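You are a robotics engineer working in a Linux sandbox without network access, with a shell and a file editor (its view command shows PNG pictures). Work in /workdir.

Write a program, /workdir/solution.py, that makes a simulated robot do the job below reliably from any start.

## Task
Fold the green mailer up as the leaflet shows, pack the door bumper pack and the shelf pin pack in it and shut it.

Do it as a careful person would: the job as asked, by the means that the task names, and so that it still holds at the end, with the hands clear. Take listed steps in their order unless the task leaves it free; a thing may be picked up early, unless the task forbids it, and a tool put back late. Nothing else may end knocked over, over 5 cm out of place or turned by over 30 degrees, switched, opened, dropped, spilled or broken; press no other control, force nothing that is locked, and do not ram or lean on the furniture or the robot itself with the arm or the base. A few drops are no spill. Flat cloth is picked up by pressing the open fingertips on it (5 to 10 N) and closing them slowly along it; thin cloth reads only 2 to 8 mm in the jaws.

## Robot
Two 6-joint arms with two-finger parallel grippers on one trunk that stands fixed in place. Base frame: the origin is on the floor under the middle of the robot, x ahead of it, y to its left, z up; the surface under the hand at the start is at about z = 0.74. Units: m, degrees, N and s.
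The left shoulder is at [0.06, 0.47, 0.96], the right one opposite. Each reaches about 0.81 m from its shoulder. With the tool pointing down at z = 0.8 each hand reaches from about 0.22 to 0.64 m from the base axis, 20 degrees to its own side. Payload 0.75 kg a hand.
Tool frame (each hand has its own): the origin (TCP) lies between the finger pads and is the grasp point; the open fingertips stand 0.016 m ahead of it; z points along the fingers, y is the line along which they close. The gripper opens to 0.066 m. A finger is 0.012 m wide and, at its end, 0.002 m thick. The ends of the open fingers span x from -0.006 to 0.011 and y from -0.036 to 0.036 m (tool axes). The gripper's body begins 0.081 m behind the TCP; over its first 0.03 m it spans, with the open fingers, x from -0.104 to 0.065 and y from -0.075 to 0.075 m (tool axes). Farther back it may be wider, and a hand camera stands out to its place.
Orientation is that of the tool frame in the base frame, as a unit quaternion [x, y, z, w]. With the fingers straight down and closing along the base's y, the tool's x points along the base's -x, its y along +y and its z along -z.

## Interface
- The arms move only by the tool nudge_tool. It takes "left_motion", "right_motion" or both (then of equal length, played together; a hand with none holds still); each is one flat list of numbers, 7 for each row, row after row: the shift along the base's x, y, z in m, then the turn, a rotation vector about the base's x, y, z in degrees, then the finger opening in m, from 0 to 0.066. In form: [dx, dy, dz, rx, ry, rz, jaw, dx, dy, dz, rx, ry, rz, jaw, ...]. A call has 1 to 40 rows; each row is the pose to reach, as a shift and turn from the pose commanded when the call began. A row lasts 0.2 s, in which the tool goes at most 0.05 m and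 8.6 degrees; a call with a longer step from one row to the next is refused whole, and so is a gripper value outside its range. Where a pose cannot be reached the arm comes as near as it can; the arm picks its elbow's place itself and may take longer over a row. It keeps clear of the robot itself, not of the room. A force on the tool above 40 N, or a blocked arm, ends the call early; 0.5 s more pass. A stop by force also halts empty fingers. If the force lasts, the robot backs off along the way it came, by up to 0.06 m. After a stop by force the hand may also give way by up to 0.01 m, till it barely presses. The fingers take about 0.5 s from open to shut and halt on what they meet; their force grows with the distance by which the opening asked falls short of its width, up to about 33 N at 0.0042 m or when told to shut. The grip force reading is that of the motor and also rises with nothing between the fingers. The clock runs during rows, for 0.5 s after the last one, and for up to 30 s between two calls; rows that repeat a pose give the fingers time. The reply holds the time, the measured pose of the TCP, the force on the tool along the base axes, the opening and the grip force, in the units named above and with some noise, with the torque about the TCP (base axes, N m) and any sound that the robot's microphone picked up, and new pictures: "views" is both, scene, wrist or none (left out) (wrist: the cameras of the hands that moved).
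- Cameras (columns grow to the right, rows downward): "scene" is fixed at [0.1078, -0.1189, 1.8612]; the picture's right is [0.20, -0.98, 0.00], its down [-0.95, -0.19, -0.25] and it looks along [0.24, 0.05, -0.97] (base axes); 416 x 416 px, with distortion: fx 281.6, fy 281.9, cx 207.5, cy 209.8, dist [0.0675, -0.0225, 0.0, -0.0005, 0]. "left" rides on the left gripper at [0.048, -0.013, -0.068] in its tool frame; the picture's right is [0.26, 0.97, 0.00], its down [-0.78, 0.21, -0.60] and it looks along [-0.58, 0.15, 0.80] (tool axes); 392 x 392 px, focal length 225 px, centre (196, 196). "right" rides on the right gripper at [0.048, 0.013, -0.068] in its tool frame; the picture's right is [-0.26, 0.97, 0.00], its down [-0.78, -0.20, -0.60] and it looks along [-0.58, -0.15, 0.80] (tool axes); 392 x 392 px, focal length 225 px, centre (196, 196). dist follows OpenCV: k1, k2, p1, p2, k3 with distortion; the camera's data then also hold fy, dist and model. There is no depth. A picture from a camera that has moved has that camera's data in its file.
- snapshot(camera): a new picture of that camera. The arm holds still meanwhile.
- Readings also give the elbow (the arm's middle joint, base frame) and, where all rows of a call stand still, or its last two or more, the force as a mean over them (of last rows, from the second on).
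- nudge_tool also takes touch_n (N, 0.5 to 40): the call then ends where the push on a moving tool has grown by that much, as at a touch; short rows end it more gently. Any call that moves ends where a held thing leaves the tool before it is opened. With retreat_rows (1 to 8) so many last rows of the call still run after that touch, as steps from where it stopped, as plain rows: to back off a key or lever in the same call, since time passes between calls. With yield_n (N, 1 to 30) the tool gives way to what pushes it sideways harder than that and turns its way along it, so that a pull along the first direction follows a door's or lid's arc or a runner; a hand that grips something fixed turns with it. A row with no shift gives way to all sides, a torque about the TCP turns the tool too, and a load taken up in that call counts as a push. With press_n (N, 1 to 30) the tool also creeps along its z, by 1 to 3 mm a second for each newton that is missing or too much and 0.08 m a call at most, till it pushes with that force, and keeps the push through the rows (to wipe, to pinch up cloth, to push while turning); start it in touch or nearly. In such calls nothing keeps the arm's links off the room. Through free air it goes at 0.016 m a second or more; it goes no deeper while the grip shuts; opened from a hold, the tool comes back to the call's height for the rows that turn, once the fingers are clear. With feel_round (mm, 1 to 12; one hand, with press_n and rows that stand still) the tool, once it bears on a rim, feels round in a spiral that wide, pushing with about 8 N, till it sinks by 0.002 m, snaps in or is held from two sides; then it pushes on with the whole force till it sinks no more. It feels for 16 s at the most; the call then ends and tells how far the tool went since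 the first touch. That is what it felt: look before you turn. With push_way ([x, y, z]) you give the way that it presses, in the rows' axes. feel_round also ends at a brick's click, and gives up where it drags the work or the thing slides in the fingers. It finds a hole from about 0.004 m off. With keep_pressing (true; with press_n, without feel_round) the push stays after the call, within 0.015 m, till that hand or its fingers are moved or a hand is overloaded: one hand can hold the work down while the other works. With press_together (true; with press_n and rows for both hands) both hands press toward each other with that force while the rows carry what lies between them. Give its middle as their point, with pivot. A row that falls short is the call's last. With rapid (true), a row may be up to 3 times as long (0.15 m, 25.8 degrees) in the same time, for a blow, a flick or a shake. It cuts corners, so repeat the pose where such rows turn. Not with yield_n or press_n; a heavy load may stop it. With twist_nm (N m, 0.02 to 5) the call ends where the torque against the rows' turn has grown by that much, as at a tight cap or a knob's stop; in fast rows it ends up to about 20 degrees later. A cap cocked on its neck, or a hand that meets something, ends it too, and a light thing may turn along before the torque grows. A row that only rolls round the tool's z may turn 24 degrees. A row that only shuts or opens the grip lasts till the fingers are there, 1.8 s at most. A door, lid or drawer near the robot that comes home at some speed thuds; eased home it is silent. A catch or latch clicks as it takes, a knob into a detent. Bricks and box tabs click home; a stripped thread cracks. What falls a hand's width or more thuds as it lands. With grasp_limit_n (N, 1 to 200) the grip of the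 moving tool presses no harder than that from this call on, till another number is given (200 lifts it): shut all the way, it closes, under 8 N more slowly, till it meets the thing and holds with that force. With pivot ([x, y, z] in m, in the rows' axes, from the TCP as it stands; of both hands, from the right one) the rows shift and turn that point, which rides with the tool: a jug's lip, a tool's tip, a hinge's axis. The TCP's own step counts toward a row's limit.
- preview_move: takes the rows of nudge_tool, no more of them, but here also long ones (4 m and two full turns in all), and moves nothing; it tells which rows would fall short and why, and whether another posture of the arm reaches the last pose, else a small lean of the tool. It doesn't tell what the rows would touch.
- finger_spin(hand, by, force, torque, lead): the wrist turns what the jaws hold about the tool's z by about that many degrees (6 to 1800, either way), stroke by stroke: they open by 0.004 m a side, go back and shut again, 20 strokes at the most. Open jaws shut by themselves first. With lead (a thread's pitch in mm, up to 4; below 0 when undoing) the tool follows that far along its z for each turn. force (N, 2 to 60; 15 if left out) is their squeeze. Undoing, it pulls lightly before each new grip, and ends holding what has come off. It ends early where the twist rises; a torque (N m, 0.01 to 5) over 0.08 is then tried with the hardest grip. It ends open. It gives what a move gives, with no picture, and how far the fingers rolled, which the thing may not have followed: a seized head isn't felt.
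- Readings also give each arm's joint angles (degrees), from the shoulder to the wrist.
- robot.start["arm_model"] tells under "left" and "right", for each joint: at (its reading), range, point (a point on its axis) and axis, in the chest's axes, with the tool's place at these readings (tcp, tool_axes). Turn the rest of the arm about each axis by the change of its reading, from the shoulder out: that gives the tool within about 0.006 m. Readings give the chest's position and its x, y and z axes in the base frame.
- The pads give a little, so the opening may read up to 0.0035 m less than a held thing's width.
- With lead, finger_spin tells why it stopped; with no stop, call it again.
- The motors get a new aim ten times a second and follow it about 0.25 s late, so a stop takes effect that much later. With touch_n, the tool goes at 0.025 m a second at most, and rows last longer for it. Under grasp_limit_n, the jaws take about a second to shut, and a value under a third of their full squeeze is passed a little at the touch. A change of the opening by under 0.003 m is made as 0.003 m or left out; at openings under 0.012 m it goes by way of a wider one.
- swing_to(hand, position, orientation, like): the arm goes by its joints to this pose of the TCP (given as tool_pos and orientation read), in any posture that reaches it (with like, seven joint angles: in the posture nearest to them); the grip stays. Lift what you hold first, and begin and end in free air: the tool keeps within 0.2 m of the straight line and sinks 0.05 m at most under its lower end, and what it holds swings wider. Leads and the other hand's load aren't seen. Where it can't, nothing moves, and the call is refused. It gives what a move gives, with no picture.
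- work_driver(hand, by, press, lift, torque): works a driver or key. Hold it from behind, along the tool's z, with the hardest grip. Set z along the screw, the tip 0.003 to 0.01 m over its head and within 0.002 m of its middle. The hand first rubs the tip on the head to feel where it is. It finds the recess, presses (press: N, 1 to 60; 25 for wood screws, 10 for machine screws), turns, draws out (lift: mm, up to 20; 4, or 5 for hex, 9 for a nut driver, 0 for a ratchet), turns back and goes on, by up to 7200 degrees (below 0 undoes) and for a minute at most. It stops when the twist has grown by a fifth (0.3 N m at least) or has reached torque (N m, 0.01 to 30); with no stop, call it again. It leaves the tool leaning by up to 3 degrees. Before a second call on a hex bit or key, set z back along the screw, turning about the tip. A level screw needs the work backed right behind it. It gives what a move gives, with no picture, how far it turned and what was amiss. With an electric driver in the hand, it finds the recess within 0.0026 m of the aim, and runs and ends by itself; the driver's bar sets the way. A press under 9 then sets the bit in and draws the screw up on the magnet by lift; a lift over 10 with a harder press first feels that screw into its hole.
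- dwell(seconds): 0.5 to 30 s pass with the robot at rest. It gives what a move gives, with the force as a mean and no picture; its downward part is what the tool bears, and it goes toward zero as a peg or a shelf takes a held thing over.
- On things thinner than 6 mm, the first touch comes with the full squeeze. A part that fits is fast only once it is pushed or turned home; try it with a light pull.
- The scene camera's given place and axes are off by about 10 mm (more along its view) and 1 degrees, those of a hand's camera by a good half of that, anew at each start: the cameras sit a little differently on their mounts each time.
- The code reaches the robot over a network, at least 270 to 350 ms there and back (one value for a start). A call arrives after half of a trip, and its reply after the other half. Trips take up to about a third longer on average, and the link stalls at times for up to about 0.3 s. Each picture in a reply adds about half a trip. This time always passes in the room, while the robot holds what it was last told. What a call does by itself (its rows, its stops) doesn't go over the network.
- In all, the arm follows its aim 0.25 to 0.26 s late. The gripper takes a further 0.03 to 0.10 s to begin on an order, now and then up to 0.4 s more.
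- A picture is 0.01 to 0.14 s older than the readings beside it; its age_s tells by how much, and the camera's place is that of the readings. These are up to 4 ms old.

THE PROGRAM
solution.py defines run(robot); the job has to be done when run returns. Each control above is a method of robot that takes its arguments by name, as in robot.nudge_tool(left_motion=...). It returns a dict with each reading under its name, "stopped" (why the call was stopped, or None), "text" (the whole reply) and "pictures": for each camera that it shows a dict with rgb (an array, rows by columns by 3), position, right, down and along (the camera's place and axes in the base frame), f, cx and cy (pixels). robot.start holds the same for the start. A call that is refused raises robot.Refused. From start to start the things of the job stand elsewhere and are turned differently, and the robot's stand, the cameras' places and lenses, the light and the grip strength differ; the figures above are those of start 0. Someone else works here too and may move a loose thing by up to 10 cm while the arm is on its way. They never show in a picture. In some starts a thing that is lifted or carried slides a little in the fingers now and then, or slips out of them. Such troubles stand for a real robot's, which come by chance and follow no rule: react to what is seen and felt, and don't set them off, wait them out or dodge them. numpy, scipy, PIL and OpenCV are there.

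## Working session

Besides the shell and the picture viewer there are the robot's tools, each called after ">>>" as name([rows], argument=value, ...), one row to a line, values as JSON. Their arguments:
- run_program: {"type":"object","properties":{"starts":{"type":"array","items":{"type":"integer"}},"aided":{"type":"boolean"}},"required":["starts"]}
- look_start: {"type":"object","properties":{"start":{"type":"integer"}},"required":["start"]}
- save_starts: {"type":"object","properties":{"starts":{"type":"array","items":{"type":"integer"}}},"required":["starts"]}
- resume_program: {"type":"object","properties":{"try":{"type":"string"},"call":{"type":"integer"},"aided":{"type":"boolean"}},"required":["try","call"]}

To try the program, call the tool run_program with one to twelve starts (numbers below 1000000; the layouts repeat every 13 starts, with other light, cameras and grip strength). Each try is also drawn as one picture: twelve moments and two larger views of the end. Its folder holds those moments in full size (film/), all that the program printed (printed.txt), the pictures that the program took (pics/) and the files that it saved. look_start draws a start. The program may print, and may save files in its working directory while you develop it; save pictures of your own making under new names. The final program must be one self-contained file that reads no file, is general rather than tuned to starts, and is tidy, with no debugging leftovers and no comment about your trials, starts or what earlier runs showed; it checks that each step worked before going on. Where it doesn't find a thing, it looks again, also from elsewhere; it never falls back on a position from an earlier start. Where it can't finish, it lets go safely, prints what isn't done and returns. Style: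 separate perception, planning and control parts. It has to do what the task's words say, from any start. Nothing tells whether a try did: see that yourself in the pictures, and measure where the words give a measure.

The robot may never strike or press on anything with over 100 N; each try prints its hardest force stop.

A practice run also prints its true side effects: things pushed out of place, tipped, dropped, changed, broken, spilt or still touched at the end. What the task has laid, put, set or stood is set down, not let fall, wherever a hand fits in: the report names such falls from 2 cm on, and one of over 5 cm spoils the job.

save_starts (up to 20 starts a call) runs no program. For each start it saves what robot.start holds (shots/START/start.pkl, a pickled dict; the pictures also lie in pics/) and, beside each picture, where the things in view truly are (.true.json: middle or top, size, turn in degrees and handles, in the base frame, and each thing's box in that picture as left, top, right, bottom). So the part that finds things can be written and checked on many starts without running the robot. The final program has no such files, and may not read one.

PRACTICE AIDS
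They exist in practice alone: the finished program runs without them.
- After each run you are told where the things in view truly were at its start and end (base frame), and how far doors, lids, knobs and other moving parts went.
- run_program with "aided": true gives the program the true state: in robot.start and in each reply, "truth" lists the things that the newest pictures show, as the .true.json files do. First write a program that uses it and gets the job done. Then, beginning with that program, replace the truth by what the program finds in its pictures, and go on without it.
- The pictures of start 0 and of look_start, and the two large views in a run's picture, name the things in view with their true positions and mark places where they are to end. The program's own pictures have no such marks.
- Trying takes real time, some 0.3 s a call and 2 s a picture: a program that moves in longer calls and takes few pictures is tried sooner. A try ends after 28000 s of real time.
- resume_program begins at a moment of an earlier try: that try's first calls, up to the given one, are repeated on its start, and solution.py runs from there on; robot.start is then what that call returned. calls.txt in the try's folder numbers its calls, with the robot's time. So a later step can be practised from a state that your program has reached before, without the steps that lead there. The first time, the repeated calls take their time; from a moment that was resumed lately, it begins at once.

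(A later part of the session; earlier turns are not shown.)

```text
truly, parts that move: green mailer left back ear turns from 90 (shut) to 0 (open) degrees: 0 at the start, -41.1 to 150.2 on the way, 89.6 at the end; green mailer left wall top turns from 90 (shut) to 0 (open) degrees: 0 at the start, 0 to 98.1 on the way, 81.9 at the end; green mailer left inner wall turns from 90 (shut) to 0 (open) degrees: 0 at the start, 0 to 116.1 on the way, 97.3 at the end; green mailer left outer wall turns from 90 (shut) to 0 (open) degrees: 0 at the start, 0 to 90.4 on the way, 89.6 at the end; green mailer left lid wing turns from 90 (shut) to 0 (open) degrees: 0 at the start, -8.9 to 155.2 on the way, 89.1 at the end; green mailer back wall turns from 90 (shut) to 0 (open) degrees: -0 at the start, -0 to 104.5 on the way, 91.1 at the end; green mailer left front ear turns from 90 (shut) to 0 (open) degrees: -0 at the start, -48.1 to 148.9 on the way, 89.6 at the end; green mailer right outer wall turns from 90 (shut) to 0 (open) degrees: 0 at the start, -0.1 to 90.5 on the way, 89.6 at the end
Backing off, as the door bumper pack is not between the fingers
Backing off, as the door bumper pack is not between the fingers
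The mailer is folded, packed and shut.

start 132: the program ran to its end; ended at 1403 s after 428 calls; force stops 0; side effects: none; picture: runs/080_start132/film.png
truly, at the start (base frame, m): green mailer middle [0.391, 0.169, 0.741], turned -59.0 degrees; door bumper pack middle [0.458, -0.232, 0.749], turned -157.0 degrees; green mailer inside top [0.394, 0.171, 0.743], turned -59.0 degrees; shelf pin pack middle [0.522, 0.496, 0.749], turned 164.0 degrees; green mailer right front ear middle [0.378, 0.01, 0.741], turned to -0.0 degrees (shut 90.0, open 0.0); green mailer front wall middle [0.31, 0.119, 0.741], turned to 0.0 degrees (shut 90.0, open 0.0); green mailer left back ear middle [0.404, 0.328, 0.741], turned to 0.0 degrees (shut 90.0, open 0.0); green mailer left outer wall middle [0.321, 0.284, 0.741], turned to 0.0 degrees (shut 90.0, open 0.0); green mailer left wall top middle [0.302, 0.314, 0.741], turned to 0.0 degrees (shut 90.0, open 0.0); green mailer left lid wing middle [0.493, 0.367, 0.741], turned to 0.0 degrees (shut 90.0, open 0.0); green mailer right outer wall middle [0.461, 0.054, 0.741], turned to 0.0 degrees (shut 90.0, open 0.0); green mailer left inner wall middle [0.285, 0.343, 0.741], turned to 0.0 degrees (shut 90.0, open 0.0); green mailer right wall top middle [0.48, 0.024, 0.741], turned to 0.0 degrees (shut 90.0, open 0.0); green mailer back wall middle [0.473, 0.219, 0.741], turned to -0.0 degrees (shut 90.0, open 0.0); green mailer right inner wall middle [0.497, -0.005, 0.741], turned to 0.0 degrees (shut 90.0, open 0.0); green mailer lid middle [0.553, 0.268, 0.741], turned to -0.0 degrees (shut 90.0, open 0.0)
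truly, at the end (base frame, m): green mailer right wall top middle [0.35, -0.105, 0.805], turned to 82.7 degrees (shut 90.0, open 0.0); green mailer left wall top middle [0.335, 0.095, 0.805], turned to 81.3 degrees (shut 90.0, open 0.0); green mailer left lid wing middle [0.336, 0.086, 0.779], turned to 91.9 degrees (shut 90.0, open 0.0); green mailer right lid wing middle [0.349, -0.095, 0.779], turned to 93.5 degrees (shut 90.0, open 0.0); green mailer left outer wall middle [0.335, 0.098, 0.773], turned to 89.6 degrees (shut 90.0, open 0.0); green mailer left inner wall middle [0.335, 0.091, 0.775], turned to 98.0 degrees (shut 90.0, open 0.0); green mailer right outer wall middle [0.35, -0.108, 0.773], turned to 89.6 degrees (shut 90.0, open 0.0); green mailer right inner wall middle [0.35, -0.101, 0.774], turned to 96.6 degrees (shut 90.0, open 0.0); green mailer lid middle [0.343, -0.005, 0.802], turned to 91.1 degrees (shut 90.0, open 0.0); green mailer front wall middle [0.278, -0.01, 0.773], turned to 89.4 degrees (shut 90.0, open 0.0); green mailer tuck flap middle [0.281, -0.009, 0.772], turned to 88.5 degrees (shut 90.0, open 0.0); green mailer back wall middle [0.406, 0.0, 0.773], turned to 91.0 degrees (shut 90.0, open 0.0); mailer leaflet middle [0.683, -0.272, 0.873], turned -94.0 degrees
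truly, parts that move: green mailer right front ear turns from 90 (shut) to 0 (open) degrees: -0 at the start, -52.1 to 158.3 on the way, 89.6 at the end; green mailer front wall turns from 90 (shut) to 0 (open) degrees: 0 at the start, 0 to 153 on the way, 89.4 at the end; green mailer left back ear turns from 90 (shut) to 0 (open) degrees: 0 at the start, -34.3 to 150.3 on the way, 89.6 at the end; green mailer left outer wall turns from 90 (shut) to 0 (open) degrees: 0 at the start, 0 to 90.5 on the way, 89.6 at the end; green mailer left wall top turns from 90 (shut) to 0 (open) degrees: 0 at the start, 0 to 98 on the way, 81.3 at the end; green mailer left lid wing turns from 90 (shut) to 0 (open) degrees: 0 at the start, -9.2 to 155.5 on the way, 91.9 at the end; green mailer right outer wall turns from 90 (shut) to 0 (open) degrees: 0 at the start, -1.9 to 92 on the way, 89.6 at the end; green mailer left inner wall turns from 90 (shut) to 0 (open) degrees: 0 at the start, 0 to 110.7 on the way, 98 at the end
The mailer is folded, packed and shut.

start 133: the program ran to its end; ended at 1436 s after 440 calls; force stops 0; side effects: none; picture: runs/080_start133/film.png
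truly, at the start (base frame, m): green mailer middle [0.32, -0.081, 0.741], turned -81.0 degrees; door bumper pack middle [0.381, -0.388, 0.749], turned 30.0 degrees; green mailer inside top [0.324, -0.081, 0.743], turned -81.0 degrees; shelf pin pack middle [0.485, 0.217, 0.749], turned -20.0 degrees; green mailer right outer wall middle [0.341, -0.214, 0.741], turned to 0.0 degrees (shut 90.0, open 0.0); green mailer right wall top middle [0.347, -0.249, 0.741], turned to 0.0 degrees (shut 90.0, open 0.0); green mailer right inner wall middle [0.353, -0.283, 0.741], turned to 0.0 degrees (shut 90.0, open 0.0); green mailer right back ear middle [0.433, -0.193, 0.741], turned to 0.0 degrees (shut 90.0, open 0.0); green mailer right front ear middle [0.247, -0.223, 0.741], turned to -0.0 degrees (shut 90.0, open 0.0); green mailer back wall middle [0.414, -0.066, 0.741], turned to -0.0 degrees (shut 90.0, open 0.0); green mailer front wall middle [0.226, -0.096, 0.741], turned to 0.0 degrees (shut 90.0, open 0.0); green mailer right lid wing middle [0.527, -0.165, 0.741], turned to 0.0 degrees (shut 90.0, open 0.0); green mailer left outer wall middle [0.298, 0.052, 0.741], turned to 0.0 degrees (shut 90.0, open 0.0); green mailer left wall top middle [0.293, 0.086, 0.741], turned to 0.0 degrees (shut 90.0, open 0.0); green mailer left inner wall middle [0.287, 0.12, 0.741], turned to 0.0 degrees (shut 90.0, open 0.0); green mailer left front ear middle [0.206, 0.031, 0.741], turned to -0.0 degrees (shut 90.0, open 0.0)
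truly, at the end (base frame, m): green mailer left wall top middle [0.328, 0.092, 0.805], turned to 80.6 degrees (shut 90.0, open 0.0); green mailer right wall top middle [0.347, -0.107, 0.805], turned to 82.0 degrees (shut 90.0, open 0.0); green mailer left lid wing middle [0.329, 0.085, 0.779], turned to 89.1 degrees (shut 90.0, open 0.0); green mailer left outer wall middle [0.328, 0.096, 0.773], turned to 89.6 degrees (shut 90.0, open 0.0); green mailer left inner wall middle [0.329, 0.089, 0.775], turned to 98.7 degrees (shut 90.0, open 0.0); green mailer right lid wing middle [0.346, -0.098, 0.779], turned to 92.6 degrees (shut 90.0, open 0.0); green mailer right outer wall middle [0.347, -0.11, 0.773], turned to 89.6 degrees (shut 90.0, open 0.0); green mailer right inner wall middle [0.347, -0.103, 0.774], turned to 97.3 degrees (shut 90.0, open 0.0); green mailer lid middle [0.338, -0.007, 0.802], turned to 90.9 degrees (shut 90.0, open 0.0); green mailer front wall middle [0.273, -0.013, 0.773], turned to 89.2 degrees (shut 90.0, open 0.0); green mailer tuck flap middle [0.276, -0.013, 0.772], turned to 88.7 degrees (shut 90.0, open 0.0); green mailer back wall middle [0.401, -0.001, 0.773], turned to 91.2 degrees (shut 90.0, open 0.0)
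truly, parts that move: green mailer right outer wall turns from 90 (shut) to 0 (open) degrees: 0 at the start, -0.6 to 90.8 on the way, 89.6 at the end; green mailer right wall top turns from 90 (shut) to 0 (open) degrees: 0 at the start, -0.3 to 98.2 on the way, 82 at the end; green mailer right inner wall turns from 90 (shut) to 0 (open) degrees: 0 at the start, 0 to 115.7 on the way, 97.3 at the end; green mailer right back ear turns from 90 (shut) to 0 (open) degrees: 0 at the start, -46.8 to 152 on the way, 89.6 at the end; green mailer right front ear turns from 90 (shut) to 0 (open) degrees: -0 at the start, -38.1 to 155.1 on the way, 89.6 at the end; green mailer back wall turns from 90 (shut) to 0 (open) degrees: -0 at the start, -0 to 101.5 on the way, 91.2 at the end; green mailer front wall turns from 90 (shut) to 0 (open) degrees: 0 at the start, 0 to 149.3 on the way, 89.2 at the end; green mailer right lid wing turns from 90 (shut) to 0 (open) degrees: 0 at the start, 0 to 156.9 on the way, 92.6 at the end
The mailer is folded, packed and shut.

start 134: the program ran to its end; ended at 1443 s after 455 calls; force stops 1, the hardest at 40 N; side effects: none; picture: runs/080_start134/film.png
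truly, at the start (base frame, m): green mailer middle [0.334, 0.038, 0.741], turned -94.0 degrees; door bumper pack middle [0.454, -0.21, 0.749], turned 110.0 degrees; green mailer inside top [0.338, 0.038, 0.743], turned -94.0 degrees; shelf pin pack middle [0.48, 0.357, 0.749], turned -172.0 degrees; green mailer right back ear middle [0.418, -0.098, 0.741], turned to 0.0 degrees (shut 90.0, open 0.0); green mailer right wall top middle [0.321, -0.131, 0.741], turned to 0.0 degrees (shut 90.0, open 0.0); green mailer right inner wall middle [0.318, -0.166, 0.741], turned to 0.0 degrees (shut 90.0, open 0.0); green mailer right outer wall middle [0.323, -0.097, 0.741], turned to 0.0 degrees (shut 90.0, open 0.0); green mailer right lid wing middle [0.515, -0.092, 0.741], turned to 0.0 degrees (shut 90.0, open 0.0); green mailer left inner wall middle [0.349, 0.241, 0.741], turned to 0.0 degrees (shut 90.0, open 0.0); green mailer left wall top middle [0.347, 0.207, 0.741], turned to 0.0 degrees (shut 90.0, open 0.0); green mailer left outer wall middle [0.344, 0.173, 0.741], turned to 0.0 degrees (shut 90.0, open 0.0); green mailer right front ear middle [0.23, -0.083, 0.741], turned to -0.0 degrees (shut 90.0, open 0.0); green mailer left back ear middle [0.437, 0.159, 0.741], turned to 0.0 degrees (shut 90.0, open 0.0); green mailer back wall middle [0.429, 0.031, 0.741], turned to -0.0 degrees (shut 90.0, open 0.0); green mailer left front ear middle [0.25, 0.173, 0.741], turned to -0.0 degrees (shut 90.0, open 0.0)
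truly, at the end (base frame, m): green mailer right wall top middle [0.37, -0.102, 0.805], turned to 82.7 degrees (shut 90.0, open 0.0); green mailer left wall top middle [0.358, 0.098, 0.805], turned to 80.7 degrees (shut 90.0, open 0.0); green mailer left lid wing middle [0.358, 0.089, 0.779], turned to 92.2 degrees (shut 90.0, open 0.0); green mailer right lid wing middle [0.37, -0.093, 0.779], turned to 91.7 degrees (shut 90.0, open 0.0); green mailer left outer wall middle [0.357, 0.101, 0.773], turned to 89.6 degrees (shut 90.0, open 0.0); green mailer left inner wall middle [0.358, 0.094, 0.775], turned to 98.6 degrees (shut 90.0, open 0.0); green mailer right outer wall middle [0.371, -0.105, 0.773], turned to 89.6 degrees (shut 90.0, open 0.0); green mailer right inner wall middle [0.37, -0.098, 0.774], turned to 96.6 degrees (shut 90.0, open 0.0); green mailer lid middle [0.364, -0.002, 0.802], turned to 91.0 degrees (shut 90.0, open 0.0); green mailer front wall middle [0.3, -0.006, 0.773], turned to 89.3 degrees (shut 90.0, open 0.0); green mailer tuck flap middle [0.303, -0.006, 0.772], turned to 88.6 degrees (shut 90.0, open 0.0); green mailer back wall middle [0.427, 0.002, 0.773], turned to 91.1 degrees (shut 90.0, open 0.0); mailer leaflet middle [0.674, -0.296, 0.873], turned -100.0 degrees
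truly, parts that move: green mailer right back ear turns from 90 (shut) to 0 (open) degrees: 0 at the start, -27.8 to 150.3 on the way, 89.6 at the end; green mailer right wall top turns from 90 (shut) to 0 (open) degrees: 0 at the start, -0.4 to 98.1 on the way, 82.7 at the end; green mailer right inner wall turns from 90 (shut) to 0 (open) degrees: 0 at the start, 0 to 110.4 on the way, 96.6 at the end; green mailer right outer wall turns from 90 (shut) to 0 (open) degrees: 0 at the start, -0.2 to 90.4 on the way, 89.6 at the end; green mailer right lid wing turns from 90 (shut) to 0 (open) degrees: 0 at the start, 0 to 156.3 on the way, 91.7 at the end; green mailer left inner wall turns from 90 (shut) to 0 (open) degrees: 0 at the start, 0 to 110.7 on the way, 98.6 at the end; green mailer left wall top turns from 90 (shut) to 0 (open) degrees: 0 at the start, -0.1 to 98.4 on the way, 80.7 at the end; green mailer left outer wall turns from 90 (shut) to 0 (open) degrees: 0 at the start, 0 to 92 on the way, 89.6 at the end
The mailer is folded, packed and shut.

start 135: the program ran to its end; ended at 1408 s after 438 calls; force stops 0; side effects: none; picture: runs/080_start135/film.png
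truly, at the start (base frame, m): green mailer middle [0.369, 0.166, 0.741], turned -81.0 degrees; door bumper pack middle [0.478, -0.191, 0.749], turned 8.0 degrees; green mailer inside top [0.373, 0.167, 0.743], turned -81.0 degrees; shelf pin pack middle [0.604, 0.399, 0.749], turned -91.0 degrees; green mailer left back ear middle [0.442, 0.308, 0.741], turned to 0.0 degrees (shut 90.0, open 0.0); green mailer right inner wall middle [0.401, -0.035, 0.741], turned to 0.0 degrees (shut 90.0, open 0.0); green mailer left wall top middle [0.342, 0.334, 0.741], turned to 0.0 degrees (shut 90.0, open 0.0); green mailer right wall top middle [0.396, -0.001, 0.741], turned to 0.0 degrees (shut 90.0, open 0.0); green mailer left outer wall middle [0.347, 0.3, 0.741], turned to 0.0 degrees (shut 90.0, open 0.0); green mailer left inner wall middle [0.337, 0.368, 0.741], turned to 0.0 degrees (shut 90.0, open 0.0); green mailer right front ear middle [0.296, 0.025, 0.741], turned to -0.0 degrees (shut 90.0, open 0.0); green mailer right outer wall middle [0.39, 0.033, 0.741], turned to 0.0 degrees (shut 90.0, open 0.0); green mailer left lid wing middle [0.539, 0.311, 0.741], turned to 0.0 degrees (shut 90.0, open 0.0); green mailer back wall middle [0.463, 0.182, 0.741], turned to -0.0 degrees (shut 90.0, open 0.0); green mailer left front ear middle [0.255, 0.279, 0.741], turned to -0.0 degrees (shut 90.0, open 0.0); green mailer right back ear middle [0.482, 0.054, 0.741], turned to 0.0 degrees (shut 90.0, open 0.0)
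truly, at the end (base frame, m): green mailer right wall top middle [0.359, -0.102, 0.805], turned to 81.8 degrees (shut 90.0, open 0.0); green mailer left wall top middle [0.34, 0.098, 0.805], turned to 81.0 degrees (shut 90.0, open 0.0); green mailer right lid wing middle [0.358, -0.094, 0.779], turned to 89.1 degrees (shut 90.0, open 0.0); green mailer left lid wing middle [0.341, 0.089, 0.779], turned to 91.2 degrees (shut 90.0, open 0.0); green mailer left outer wall middle [0.339, 0.101, 0.773], turned to 89.6 degrees (shut 90.0, open 0.0); green mailer right outer wall middle [0.359, -0.105, 0.773], turned to 89.6 degrees (shut 90.0, open 0.0); green mailer left inner wall middle [0.34, 0.094, 0.775], turned to 98.3 degrees (shut 90.0, open 0.0); green mailer right inner wall middle [0.359, -0.098, 0.774], turned to 97.5 degrees (shut 90.0, open 0.0); green mailer lid middle [0.35, -0.002, 0.802], turned to 91.0 degrees (shut 90.0, open 0.0); green mailer front wall middle [0.285, -0.008, 0.773], turned to 89.3 degrees (shut 90.0, open 0.0); green mailer tuck flap middle [0.288, -0.008, 0.772], turned to 88.6 degrees (shut 90.0, open 0.0); green mailer back wall middle [0.413, 0.004, 0.773], turned to 91.1 degrees (shut 90.0, open 0.0); mailer leaflet middle [0.704, -0.326, 0.873], turned -95.0 degrees
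truly, parts that move: green mailer left back ear turns from 90 (shut) to 0 (open) degrees: 0 at the start, -36.5 to 151.8 on the way, 89.6 at the end; green mailer right inner wall turns from 90 (shut) to 0 (open) degrees: 0 at the start, 0 to 117.5 on the way, 97.5 at the end; green mailer left wall top turns from 90 (shut) to 0 (open) degrees: 0 at the start, -0.1 to 98.1 on the way, 81 at the end; green mailer right wall top turns from 90 (shut) to 0 (open) degrees: 0 at the start, -0.2 to 87.2 on the way, 81.8 at the end; green mailer left outer wall turns from 90 (shut) to 0 (open) degrees: 0 at the start, 0 to 90.8 on the way, 89.6 at the end; green mailer left inner wall turns from 90 (shut) to 0 (open) degrees: 0 at the start, 0 to 114.6 on the way, 98.3 at the end; green mailer right front ear turns from 90 (shut) to 0 (open) degrees: -0 at the start, -56.6 to 160.2 on the way, 89.6 at the end; green mailer right outer wall turns from 90 (shut) to 0 (open) degrees: 0 at the start, 0 to 90.5 on the way, 89.6 at the end
The mailer is folded, packed and shut.

start 136: the program ran to its end; ended at 1420 s after 437 calls; force stops 0; side effects: none; picture: runs/080_start136/film.png
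truly, at the start (base frame, m): green mailer middle [0.291, -0.011, 0.741], turned -106.0 degrees; door bumper pack middle [0.417, -0.334, 0.749], turned 32.0 degrees; green mailer inside top [0.295, -0.012, 0.743], turned -106.0 degrees; shelf pin pack middle [0.58, 0.253, 0.749], turned -43.0 degrees; green mailer right lid wing middle [0.444, -0.174, 0.741], turned to 0.0 degrees (shut 90.0, open 0.0); green mailer right back ear middle [0.348, -0.16, 0.741], turned to 0.0 degrees (shut 90.0, open 0.0); green mailer right outer wall middle [0.255, -0.141, 0.741], turned to 0.0 degrees (shut 90.0, open 0.0); green mailer right wall top middle [0.246, -0.175, 0.741], turned to 0.0 degrees (shut 90.0, open 0.0); green mailer lid middle [0.474, -0.062, 0.741], turned to -0.0 degrees (shut 90.0, open 0.0); green mailer back wall middle [0.383, -0.037, 0.741], turned to -0.0 degrees (shut 90.0, open 0.0); green mailer right inner wall middle [0.236, -0.208, 0.741], turned to 0.0 degrees (shut 90.0, open 0.0); green mailer tuck flap middle [0.561, -0.086, 0.741], turned to -0.0 degrees (shut 90.0, open 0.0); mailer leaflet middle [0.625, -0.416, 0.873], turned -93.0 degrees; green mailer left lid wing middle [0.506, 0.049, 0.741], turned to 0.0 degrees (shut 90.0, open 0.0); green mailer left back ear middle [0.417, 0.087, 0.741], turned to 0.0 degrees (shut 90.0, open 0.0); green mailer front wall middle [0.199, 0.014, 0.741], turned to 0.0 degrees (shut 90.0, open 0.0)
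truly, at the end (base frame, m): green mailer right wall top middle [0.357, -0.105, 0.805], turned to 82.4 degrees (shut 90.0, open 0.0); green mailer left wall top middle [0.335, 0.094, 0.805], turned to 81.3 degrees (shut 90.0, open 0.0); green mailer right lid wing middle [0.356, -0.096, 0.779], turned to 92.9 degrees (shut 90.0, open 0.0); green mailer left lid wing middle [0.336, 0.085, 0.779], turned to 91.7 degrees (shut 90.0, open 0.0); green mailer right outer wall middle [0.358, -0.108, 0.773], turned to 89.6 degrees (shut 90.0, open 0.0); green mailer right inner wall middle [0.357, -0.101, 0.774], turned to 96.9 degrees (shut 90.0, open 0.0); green mailer left outer wall middle [0.335, 0.097, 0.773], turned to 89.6 degrees (shut 90.0, open 0.0); green mailer left inner wall middle [0.336, 0.09, 0.775], turned to 97.9 degrees (shut 90.0, open 0.0); green mailer lid middle [0.347, -0.006, 0.802], turned to 90.9 degrees (shut 90.0, open 0.0); green mailer front wall middle [0.282, -0.013, 0.773], turned to 89.2 degrees (shut 90.0, open 0.0); green mailer tuck flap middle [0.285, -0.012, 0.772], turned to 88.7 degrees (shut 90.0, open 0.0); green mailer back wall middle [0.409, 0.001, 0.773], turned to 91.2 degrees (shut 90.0, open 0.0); mailer leaflet middle [0.625, -0.416, 0.873], turned -93.0 degrees
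truly, parts that move: green mailer right lid wing turns from 90 (shut) to 0 (open) degrees: 0 at the start, 0 to 157.5 on the way, 92.9 at the end; green mailer right back ear turns from 90 (shut) to 0 (open) degrees: 0 at the start, -43.1 to 152.5 on the way, 89.6 at the end; green mailer right outer wall turns from 90 (shut) to 0 (open) degrees: 0 at the start, -1.6 to 90.5 on the way, 89.6 at the end; green mailer right wall top turns from 90 (shut) to 0 (open) degrees: 0 at the start, -0.5 to 91.1 on the way, 82.4 at the end; green mailer lid turns from 90 (shut) to 0 (open) degrees: -0 at the start, -62.5 to 91 on the way, 90.9 at the end; green mailer back wall turns from 90 (shut) to 0 (open) degrees: -0 at the start, -0.1 to 102.8 on the way, 91.2 at the end; green mailer right inner wall turns from 90 (shut) to 0 (open) degrees: 0 at the start, 0 to 117.2 on the way, 96.9 at the end; green mailer tuck flap turns from 90 (shut) to 0 (open) degrees: -0 at the start, -1.4 to 121.8 on the way, 88.7 at the end
The mailer is folded, packed and shut.

start 137: the program ran to its end; ended at 1582 s after 501 calls; force stops 0; side effects: none; picture: runs/080_start137/film.png
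truly, at the start (base frame, m): green mailer middle [0.292, 0.019, 0.741], turned -62.0 degrees; door bumper pack middle [0.235, -0.256, 0.749], turned -99.0 degrees; green mailer inside top [0.296, 0.021, 0.743], turned -62.0 degrees; shelf pin pack middle [0.267, 0.354, 0.749], turned -77.0 degrees; green mailer right outer wall middle [0.355, -0.101, 0.741], turned to 0.0 degrees (shut 90.0, open 0.0); green mailer right wall top middle [0.371, -0.132, 0.741], turned to 0.0 degrees (shut 90.0, open 0.0); green mailer right front ear middle [0.269, -0.139, 0.741], turned to -0.0 degrees (shut 90.0, open 0.0); green mailer right inner wall middle [0.387, -0.162, 0.741], turned to 0.0 degrees (shut 90.0, open 0.0); green mailer right back ear middle [0.435, -0.051, 0.741], turned to 0.0 degrees (shut 90.0, open 0.0); green mailer left lid wing middle [0.407, 0.21, 0.741], turned to 0.0 degrees (shut 90.0, open 0.0); green mailer front wall middle [0.208, -0.026, 0.741], turned to 0.0 degrees (shut 90.0, open 0.0); green mailer left back ear middle [0.316, 0.176, 0.741], turned to 0.0 degrees (shut 90.0, open 0.0); green mailer back wall middle [0.377, 0.063, 0.741], turned to -0.0 degrees (shut 90.0, open 0.0); green mailer lid middle [0.46, 0.107, 0.741], turned to 0.0 degrees (shut 90.0, open 0.0); green mailer left outer wall middle [0.229, 0.138, 0.741], turned to 0.0 degrees (shut 90.0, open 0.0); green mailer left wall top middle [0.213, 0.169, 0.741], turned to 0.0 degrees (shut 90.0, open 0.0)
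truly, at the end (base frame, m): green mailer left wall top middle [0.33, 0.093, 0.805], turned to 81.2 degrees (shut 90.0, open 0.0); green mailer right wall top middle [0.35, -0.106, 0.805], turned to 82.1 degrees (shut 90.0, open 0.0); green mailer left lid wing middle [0.331, 0.085, 0.779], turned to 89.1 degrees (shut 90.0, open 0.0); green mailer left outer wall middle [0.33, 0.096, 0.773], turned to 89.6 degrees (shut 90.0, open 0.0); green mailer left inner wall middle [0.33, 0.089, 0.775], turned to 98.1 degrees (shut 90.0, open 0.0); green mailer right lid wing middle [0.349, -0.097, 0.779], turned to 92.6 degrees (shut 90.0, open 0.0); green mailer right outer wall middle [0.35, -0.11, 0.773], turned to 89.6 degrees (shut 90.0, open 0.0); green mailer right inner wall middle [0.349, -0.103, 0.774], turned to 97.2 degrees (shut 90.0, open 0.0); green mailer lid middle [0.34, -0.007, 0.802], turned to 91.0 degrees (shut 90.0, open 0.0); green mailer front wall middle [0.276, -0.013, 0.773], turned to 89.3 degrees (shut 90.0, open 0.0); green mailer tuck flap middle [0.279, -0.013, 0.772], turned to 88.6 degrees (shut 90.0, open 0.0); green mailer back wall middle [0.403, -0.001, 0.773], turned to 91.1 degrees (shut 90.0, open 0.0); mailer leaflet middle [0.621, -0.447, 0.873], turned -71.0 degrees
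truly, parts that move: green mailer right outer wall turns from 90 (shut) to 0 (open) degrees: 0 at the start, -0.7 to 90.8 on the way, 89.6 at the end; green mailer right wall top turns from 90 (shut) to 0 (open) degrees: 0 at the start, -0.1 to 98.1 on the way, 82.1 at the end; green mailer right front ear turns from 90 (shut) to 0 (open) degrees: -0 at the start, -41.3 to 154.1 on the way, 89.6 at the end; green mailer right inner wall turns from 90 (shut) to 0 (open) degrees: 0 at the start, 0 to 117.4 on the way, 97.2 at the end; green mailer right back ear turns from 90 (shut) to 0 (open) degrees: 0 at the start, -61.7 to 151.8 on the way, 89.6 at the end; green mailer left lid wing turns from 90 (shut) to 0 (open) degrees: 0 at the start, -11.5 to 155.5 on the way, 89.1 at the end; green mailer front wall turns from 90 (shut) to 0 (open) degrees: 0 at the start, 0 to 150.1 on the way, 89.3 at the end; green mailer left back ear turns from 90 (shut) to 0 (open) degrees: 0 at the start, -61.7 to 153.6 on the way, 89.6 at the end
Backing off, as the left inner does not come off the table
The mailer is folded, packed and shut.

start 138: the program ran to its end; ended at 1998 s after 630 calls; force stops 2, the hardest at 44 N; side effects: none; picture: runs/080_start138/film.png
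truly, at the start (base frame, m): green mailer middle [0.278, -0.066, 0.741], turned -101.0 degrees; door bumper pack middle [0.35, -0.409, 0.749], turned -67.0 degrees; green mailer inside top [0.282, -0.067, 0.743], turned -101.0 degrees; shelf pin pack middle [0.407, 0.286, 0.749], turned 27.0 degrees; green mailer left outer wall middle [0.305, 0.066, 0.741], turned to 0.0 degrees (shut 90.0, open 0.0); green mailer left wall top middle [0.312, 0.1, 0.741], turned to 0.0 degrees (shut 90.0, open 0.0); green mailer left back ear middle [0.396, 0.041, 0.741], turned to 0.0 degrees (shut 90.0, open 0.0); green mailer left inner wall middle [0.318, 0.134, 0.741], turned to 0.0 degrees (shut 90.0, open 0.0); green mailer right lid wing middle [0.442, -0.217, 0.741], turned to 0.0 degrees (shut 90.0, open 0.0); green mailer left front ear middle [0.211, 0.079, 0.741], turned to -0.0 degrees (shut 90.0, open 0.0); green mailer right back ear middle [0.345, -0.211, 0.741], turned to 0.0 degrees (shut 90.0, open 0.0); green mailer back wall middle [0.372, -0.085, 0.741], turned to -0.0 degrees (shut 90.0, open 0.0); green mailer left lid wing middle [0.488, 0.009, 0.741], turned to 0.0 degrees (shut 90.0, open 0.0); green mailer front wall middle [0.185, -0.047, 0.741], turned to 0.0 degrees (shut 90.0, open 0.0); green mailer right wall top middle [0.244, -0.233, 0.741], turned to 0.0 degrees (shut 90.0, open 0.0); green mailer lid middle [0.464, -0.104, 0.741], turned to -0.0 degrees (shut 90.0, open 0.0)
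truly, at the end (base frame, m): green mailer middle [0.367, -0.008, 0.741], turned -89.0 degrees; shelf pin pack middle [0.364, 0.03, 0.752], turned -178.0 degrees; green mailer right lid wing middle [0.364, -0.099, 0.818], turned to 92.4 degrees (shut 90.0, open 0.0); green mailer tuck flap middle [0.296, -0.009, 0.866], turned to 41.3 degrees (shut 90.0, open 0.0); green mailer right wall top middle [0.368, -0.109, 0.805], turned to 82.2 degrees (shut 90.0, open 0.0); green mailer left lid wing middle [0.362, 0.084, 0.818], turned to 88.2 degrees (shut 90.0, open 0.0); green mailer left wall top middle [0.366, 0.092, 0.805], turned to 80.7 degrees (shut 90.0, open 0.0); green mailer lid middle [0.376, -0.008, 0.837], turned to 56.9 degrees (shut 90.0, open 0.0); green mailer right outer wall middle [0.368, -0.112, 0.773], turned to 89.6 degrees (shut 90.0, open 0.0); green mailer right inner wall middle [0.368, -0.105, 0.774], turned to 97.1 degrees (shut 90.0, open 0.0); green mailer left outer wall middle [0.365, 0.095, 0.773], turned to 89.6 degrees (shut 90.0, open 0.0); green mailer front wall middle [0.303, -0.009, 0.773], turned to 91.0 degrees (shut 90.0, open 0.0)
truly, parts that move: green mailer left outer wall turns from 90 (shut) to 0 (open) degrees: 0 at the start, 0 to 91.8 on the way, 89.6 at the end; green mailer left wall top turns from 90 (shut) to 0 (open) degrees: 0 at the start, -0.2 to 97.8 on the way, 80.7 at the end; green mailer left back ear turns from 90 (shut) to 0 (open) degrees: 0 at the start, -35.3 to 147.9 on the way, 89.6 at the end; green mailer left inner wall turns from 90 (shut) to 0 (open) degrees: 0 at the start, 0 to 111.3 on the way, 98.6 at the end; green mailer right lid wing turns from 90 (shut) to 0 (open) degrees: 0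 at the start, 0 to 157.1 on the way, 92.4 at the end; green mailer left front ear turns from 90 (shut) to 0 (open) degrees: -0 at the start, -51.9 to 150 on the way, 89.6 at the end; green mailer right back ear turns from 90 (shut) to 0 (open) degrees: 0 at the start, -35.3 to 152.3 on the way, 89.6 at the end; green mailer back wall turns from 90 (shut) to 0 (open) degrees: -0 at the start, -0 to 102.8 on the way, 91.2 at the end
Backing off, as the shelf pin pack is not between the fingers
Backing off, as a move was cut short: stopped in row 3 (left hand): the force on the tool passed its limit at 44 N (the readings are from after the stop); the commanded pose is now the measured one
Backing off, as a move was cut short: stopped in row 4 (left hand): the force on the tool passed its limit at 42 N (the readings are from after the stop); the commanded pose is now the measured one
Stopped, as it did not work in 7 tries. Not done: shut the lid.

start 139: the program ran to its end; ended at 1469 s after 451 calls; force stops 0; side effects: none; picture: runs/080_start139/film.png
truly, at the start (base frame, m): green mailer middle [0.32, 0.009, 0.741], turned -112.0 degrees; door bumper pack middle [0.571, -0.246, 0.749], turned -29.0 degrees; green mailer inside top [0.324, 0.008, 0.743], turned -112.0 degrees; shelf pin pack middle [0.293, 0.286, 0.749], turned 86.0 degrees; green mailer right back ear middle [0.359, -0.145, 0.741], turned to 0.0 degrees (shut 90.0, open 0.0); green mailer right lid wing middle [0.454, -0.17, 0.741], turned to 0.0 degrees (shut 90.0, open 0.0); green mailer back wall middle [0.409, -0.027, 0.741], turned to -0.0 degrees (shut 90.0, open 0.0); green mailer lid middle [0.496, -0.062, 0.741], turned to -0.0 degrees (shut 90.0, open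 0.0); green mailer right outer wall middle [0.27, -0.116, 0.741], turned to 0.0 degrees (shut 90.0, open 0.0); green mailer right wall top middle [0.256, -0.148, 0.741], turned to 0.0 degrees (shut 90.0, open 0.0); green mailer right inner wall middle [0.244, -0.18, 0.741], turned to 0.0 degrees (shut 90.0, open 0.0); green mailer left inner wall middle [0.397, 0.198, 0.741], turned to 0.0 degrees (shut 90.0, open 0.0); green mailer left wall top middle [0.384, 0.167, 0.741], turned to 0.0 degrees (shut 90.0, open 0.0); green mailer left outer wall middle [0.371, 0.134, 0.741], turned to 0.0 degrees (shut 90.0, open 0.0); green mailer tuck flap middle [0.579, -0.096, 0.741], turned to -0.0 degrees (shut 90.0, open 0.0); green mailer left front ear middle [0.281, 0.164, 0.741], turned to -0.0 degrees (shut 90.0, open 0.0)
truly, at the end (base frame, m): green mailer right wall top middle [0.366, -0.11, 0.805], turned to 81.7 degrees (shut 90.0, open 0.0); green mailer left wall top middle [0.352, 0.09, 0.805], turned to 80.5 degrees (shut 90.0, open 0.0); green mailer left lid wing middle [0.353, 0.081, 0.779], turned to 91.4 degrees (shut 90.0, open 0.0); green mailer right lid wing middle [0.365, -0.102, 0.779], turned to 90.8 degrees (shut 90.0, open 0.0); green mailer left outer wall middle [0.352, 0.093, 0.773], turned to 89.6 degrees (shut 90.0, open 0.0); green mailer left inner wall middle [0.352, 0.086, 0.775], turned to 98.8 degrees (shut 90.0, open 0.0); green mailer right outer wall middle [0.366, -0.113, 0.773], turned to 89.6 degrees (shut 90.0, open 0.0); green mailer right inner wall middle [0.366, -0.106, 0.774], turned to 97.6 degrees (shut 90.0, open 0.0); green mailer lid middle [0.359, -0.01, 0.802], turned to 91.0 degrees (shut 90.0, open 0.0); green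 mailer front wall middle [0.295, -0.015, 0.773], turned to 89.2 degrees (shut 90.0, open 0.0); green mailer tuck flap middle [0.298, -0.014, 0.772], turned to 88.6 degrees (shut 90.0, open 0.0); green mailer back wall middle [0.422, -0.006, 0.773], turned to 91.1 degrees (shut 90.0, open 0.0)
truly, parts that move: green mailer right back ear turns from 90 (shut) to 0 (open) degrees: 0 at the start, -29.6 to 150.6 on the way, 89.6 at the end; green mailer right lid wing turns from 90 (shut) to 0 (open) degrees: 0 at the start, 0 to 155.2 on the way, 90.8 at the end; green mailer back wall turns from 90 (shut) to 0 (open) degrees: -0 at the start, -0 to 101.5 on the way, 91.1 at the end; green mailer lid turns from 90 (shut) to 0 (open) degrees: -0 at the start, -57.5 to 91 on the way, 91 at the end; green mailer right outer wall turns from 90 (shut) to 0 (open) degrees: 0 at the start, -1.2 to 91.5 on the way, 89.6 at the end; green mailer right wall top turns from 90 (shut) to 0 (open) degrees: 0 at the start, -0.2 to 97.8 on the way, 81.7 at the end; green mailer right inner wall turns from 90 (shut) to 0 (open) degrees: 0 at the start, 0 to 110.6 on the way, 97.6 at the end; green mailer left inner wall turns from 90 (shut) to 0 (open) degrees: 0 at the start, -0.3 to 110.2 on the way, 98.8 at the end
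The mailer is folded, packed and shut.

start 140: the program ran to its end; ended at 1503 s after 458 calls; force stops 0; side effects: none; picture: runs/080_start140/film.png
truly, at the start (base frame, m): green mailer middle [0.31, 0.055, 0.741], turned -121.0 degrees; door bumper pack middle [0.472, -0.249, 0.749], turned 162.0 degrees; green mailer inside top [0.313, 0.053, 0.743], turned -121.0 degrees; shelf pin pack middle [0.41, 0.408, 0.749], turned 9.0 degrees; green mailer right outer wall middle [0.241, -0.061, 0.741], turned to 0.0 degrees (shut 90.0, open 0.0); green mailer right back ear middle [0.325, -0.103, 0.741], turned to 0.0 degrees (shut 90.0, open 0.0); green mailer right wall top middle [0.223, -0.091, 0.741], turned to 0.0 degrees (shut 90.0, open 0.0); green mailer right inner wall middle [0.206, -0.12, 0.741], turned to 0.0 degrees (shut 90.0, open 0.0); green mailer back wall middle [0.392, 0.006, 0.741], turned to -0.0 degrees (shut 90.0, open 0.0); green mailer right front ear middle [0.163, -0.007, 0.741], turned to -0.0 degrees (shut 90.0, open 0.0); green mailer right lid wing middle [0.415, -0.141, 0.741], turned to 0.0 degrees (shut 90.0, open 0.0); green mailer front wall middle [0.228, 0.104, 0.741], turned to 0.0 degrees (shut 90.0, open 0.0); green mailer lid middle [0.473, -0.041, 0.741], turned to -0.0 degrees (shut 90.0, open 0.0); green mailer left wall top middle [0.397, 0.201, 0.741], turned to 0.0 degrees (shut 90.0, open 0.0); green mailer left outer wall middle [0.379, 0.171, 0.741], turned to 0.0 degrees (shut 90.0, open 0.0); green mailer left inner wall middle [0.414, 0.231, 0.741], turned to 0.0 degrees (shut 90.0, open 0.0)
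truly, at the end (base frame, m): green mailer left wall top middle [0.333, 0.094, 0.805], turned to 81.8 degrees (shut 90.0, open 0.0); green mailer right wall top middle [0.351, -0.106, 0.805], turned to 83.3 degrees (shut 90.0, open 0.0); green mailer left lid wing middle [0.334, 0.084, 0.779], turned to 93.1 degrees (shut 90.0, open 0.0); green mailer right lid wing middle [0.35, -0.098, 0.779], turned to 90.6 degrees (shut 90.0, open 0.0); green mailer left outer wall middle [0.333, 0.097, 0.773], turned to 89.6 degrees (shut 90.0, open 0.0); green mailer left inner wall middle [0.333, 0.09, 0.774], turned to 97.5 degrees (shut 90.0, open 0.0); green mailer right outer wall middle [0.351, -0.109, 0.773], turned to 89.6 degrees (shut 90.0, open 0.0); green mailer right inner wall middle [0.35, -0.102, 0.774], turned to 96.0 degrees (shut 90.0, open 0.0); green mailer lid middle [0.342, -0.006, 0.802], turned to 91.1 degrees (shut 90.0, open 0.0); green mailer front wall middle [0.278, -0.012, 0.773], turned to 89.3 degrees (shut 90.0, open 0.0); green mailer tuck flap middle [0.281, -0.012, 0.772], turned to 88.5 degrees (shut 90.0, open 0.0); green mailer back wall middle [0.405, -0.001, 0.773], turned to 91.1 degrees (shut 90.0, open 0.0)
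truly, parts that move: green mailer right outer wall turns from 90 (shut) to 0 (open) degrees: 0 at the start, -0.7 to 90.9 on the way, 89.6 at the end; green mailer right back ear turns from 90 (shut) to 0 (open) degrees: 0 at the start, -54.4 to 150.8 on the way, 89.6 at the end; green mailer right wall top turns from 90 (shut) to 0 (open) degrees: 0 at the start, -0.2 to 98.7 on the way, 83.3 at the end; green mailer right inner wall turns from 90 (shut) to 0 (open) degrees: 0 at the start, 0 to 117.7 on the way, 96 at the end; green mailer back wall turns from 90 (shut) to 0 (open) degrees: -0 at the start, -0 to 105.6 on the way, 91.1 at the end; green mailer right front ear turns from 90 (shut) to 0 (open) degrees: -0 at the start, -43.1 to 154.6 on the way, 89.6 at the end; green mailer right lid wing turns from 90 (shut) to 0 (open) degrees: 0 at the start, 0 to 154.2 on the way, 90.6 at the end; green mailer front wall turns from 90 (shut) to 0 (open) degrees: 0 at the start, 0 to 150.5 on the way, 89.3 at the end
Backing off, as the door bumper pack is not between the fingers
The mailer is folded, packed and shut.
```

```bash
cd /workdir; cmp solution.py dev/final_v3.py && echo same; ls runs/080_start138 runs/080_start138/film; ls runs/080_start138/pics | wc -l; sed -n 1,3p runs/080_start138/calls.txt | cut -c1-300; awk 'NR>=440' runs/080_start138/calls.txt | cut -c1-130 | head -80
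```

```text
same
runs/080_start138:
calls.txt
film
film.png
pics
printed.txt
solution.py

runs/080_start138/film:
00_0s.png
01_63s.png
02_114s.png
03_188s.png
04_303s.png
05_484s.png
06_677s.png
07_940s.png
08_1169s.png
09_1448s.png
10_1694s.png
11_1998s.png
206
1 5.3 s nudge_tool
2 5.6 s snapshot
3 6.0 s snapshot
440 1357.4 s snapshot
441 1365.8 s nudge_tool
442 1366.1 s snapshot
443 1371.1 s nudge_tool
444 1371.4 s snapshot
445 1373.2 s nudge_tool
446 1375.0 s nudge_tool
447 1376.8 s nudge_tool
448 1378.8 s nudge_tool
449 1380.2 s nudge_tool
450 1384.9 s nudge_tool
451 1388.7 s nudge_tool
452 1390.9 s nudge_tool
453 1393.5 s nudge_tool
454 1396.2 s nudge_tool
455 1404.4 s nudge_tool
456 1404.7 s snapshot
457 1405.2 s snapshot
458 1415.7 s nudge_tool
459 1417.5 s nudge_tool
460 1419.3 s nudge_tool
461 1421.1 s nudge_tool
462 1430.0 s nudge_tool
463 1433.2 s nudge_tool
464 1434.8 s nudge_tool
465 1436.8 s nudge_tool
466 1443.4 s nudge_tool
467 1447.7 s nudge_tool
468 1452.8 s nudge_tool
469 1456.0 s nudge_tool
470 1458.5 s nudge_tool
471 1460.9 s nudge_tool
472 1464.8 s nudge_tool
473 1467.0 s nudge_tool
474 1468.3 s nudge_tool
475 1469.8 s nudge_tool
476 1471.2 s nudge_tool
477 1473.8 s nudge_tool
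478 1475.8 s nudge_tool
479 1478.0 s nudge_tool
480 1479.4 s nudge_tool
481 1481.0 s nudge_tool
482 1482.9 s nudge_tool
483 1491.8 s nudge_tool
484 1492.0 s snapshot
485 1492.5 s snapshot
486 1501.8 s nudge_tool
487 1503.3 s nudge_tool
488 1505.2 s nudge_tool
489 1507.2 s nudge_tool
490 1516.0 s nudge_tool
491 1518.2 s nudge_tool
492 1520.0 s nudge_tool
493 1521.8 s nudge_tool
494 1525.3 s nudge_tool
495 1534.1 s nudge_tool
496 1537.4 s nudge_tool
497 1544.2 s dwell
498 1548.4 s nudge_tool
499 1551.4 s nudge_tool
500 1559.3 s nudge_tool
501 1559.6 s snapshot
502 1560.0 s snapshot
503 1571.0 s nudge_tool
504 1573.0 s nudge_tool
505 1574.8 s nudge_tool
506 1576.6 s nudge_tool
507 1585.5 s nudge_tool
508 1588.5 s nudge_tool
509 1590.1 s nudge_tool
510 1591.9 s nudge_tool
511 1597.1 s nudge_tool
512 1601.3 s nudge_tool
513 1607.6 s nudge_tool
514 1610.0 s nudge_tool
515 1613.8 s nudge_tool
516 1616.0 s nudge_tool
517 1618.3 s nudge_tool
518 1624.1 s dwell
519 1626.9 s nudge_tool
```

View /workdir/runs/080_start138/film.png

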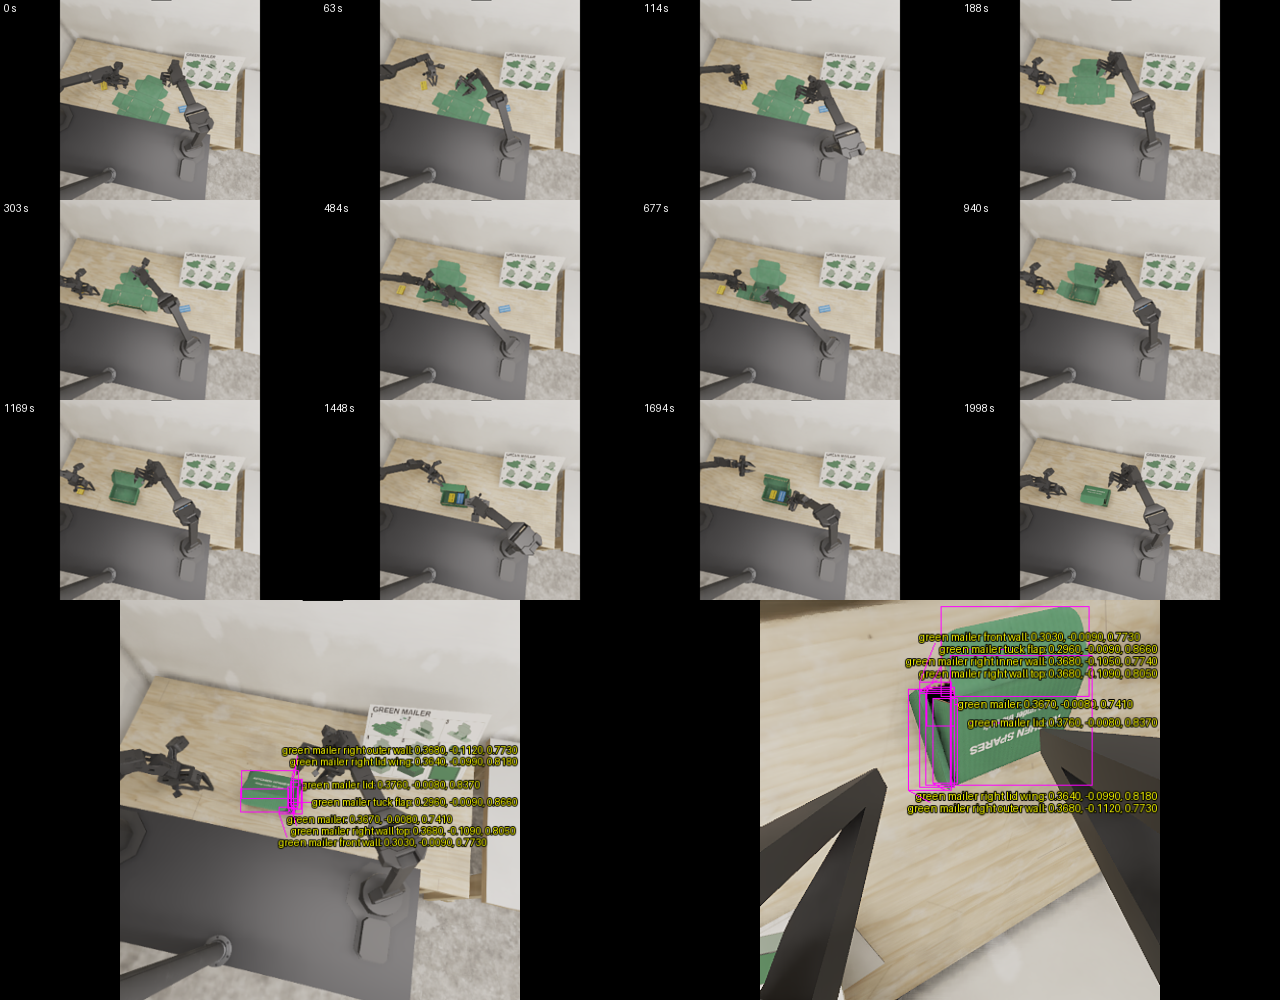

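```bash
cd /workdir; ls runs/080_start138/pics | grep png | tail -34 | tr '\n' ' '; python3 - <<'EOF'
import glob,cv2,numpy as np
fs=sorted(glob.glob('/workdir/runs/080_start138/pics/*.png'))[-20:]
ims=[]
for f in fs:
    im=cv2.imread(f); im=cv2.resize(im[0:300,46:346],(300,300)); cv2.putText(im,f.split('/')[-1][:-4],(4,290),0,.55,(0,0,255),2); ims.append(im)
cv2.imwrite('/workdir/v/m.png',np.vstack([np.hstack(ims[i:i+5]) for i in range(0,20,5)]))
EOF
awk 'NR>=420' runs/080_start138/calls.txt | awk '{printf "%s:%s%s ",$1,int($2),substr($4,1,1)}'
```

```text
445_right.png 454_left.png 455_right.png 457_left.png 459_left.png 475_left.png 476_right.png 478_left.png 480_left.png 482_left.png 495_left.png 496_right.png 498_right.png 500_right.png 513_left.png 514_right.png 542_left.png 543_right.png 560_left.png 561_right.png 582_left.png 583_right.png 600_left.png 601_right.png 610_left.png 611_right.png 637_left.png 638_right.png 655_left.png 656_right.png 665_left.png 666_right.png 687_left.png 688_right.png 420:1306s 421:1313n 422:1313s 423:1316n 424:1316s 425:1318n 426:1319s 427:1320n 428:1322n 429:1324n 430:1326n 431:1327n 432:1335n 433:1339n 434:1341n 435:1343n 436:1346n 437:1354n 438:1356n 439:1357s 440:1357s 441:1365n 442:1366s 443:1371n 444:1371s 445:1373n 446:1375n 447:1376n 448:1378n 449:1380n 450:1384n 451:1388n 452:1390n 453:1393n 454:1396n 455:1404n 456:1404s 457:1405s 458:1415n 459:1417n 460:1419n 461:1421n 462:1430n 463:1433n 464:1434n 465:1436n 466:1443n 467:1447n 468:1452n 469:1456n 470:1458n 471:1460n 472:1464n 473:1467n 474:1468n 475:1469n 476:1471n 477:1473n 478:1475n 479:1478n 480:1479n 481:1481n 482:1482n 483:1491n 484:1492s 485:1492s 486:1501n 487:1503n 488:1505n 489:1507n 490:1516n 491:1518n 492:1520n 493:1521n 494:1525n 495:1534n 496:1537n 497:1544d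 498:1548n 499:1551n 500:1559n 501:1559s 502:1560s 503:1571n 504:1573n 505:1574n 506:1576n 507:1585n 508:1588n 509:1590n 510:1591n 511:1597n 512:1601n 513:1607n 514:1610n 515:1613n 516:1616n 517:1618n 518:1624d 519:1626n 520:1635n 521:1636n 522:1637s 523:1637s 524:1647n 525:1649n 526:1651n 527:1653n 528:1661n 529:1663n 530:1665n 531:1667n 532:1670n 533:1679n 534:1682n 535:1689d 536:1693n 537:1696n 538:1705n 539:1705s 540:1705s 541:1714n 542:1716n 543:1718n 544:1719n 545:1721n 546:1723n 547:1726n 548:1731n 549:1732s 550:1732s 551:1741n 552:1743n 553:1745n 554:1747n 555:1756n 556:1758n 557:1760n 558:1762n 559:1767n 560:1771n 561:1778n 562:1780n 563:1784n 564:1786n 565:1788n 566:1789n 567:1790n 568:1793n 569:1795n 570:1797n 571:1799n 572:1800n 573:1802n 574:1811n 575:1811s 576:1812s 577:1822n 578:1823n 579:1825n 580:1827n 581:1836n 582:1838n 583:1840n 584:1841n 585:1845n 586:1854n 587:1857n 588:1864d 589:1868n 590:1871n 591:1879n 592:1879s 593:1880s 594:1890n 595:1892n 596:1894n 597:1896n 598:1897n 599:1899n 600:1902n 601:1909n 602:1909s 603:1910s 604:1919n 605:1921n 606:1923n 607:1924n 608:1933n 609:1936n 610:1938n 611:1939n 612:1945n 613:1949n 614:1955n 615:1958n 616:1961n 617:1964n 618:1966n 619:1972d 620:1974n 621:1983n 622:1984n 623:1985s 624:1985s 625:1989n 626:1991n 627:1993n 628:1994n 629:1995n 630:1997n 
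```

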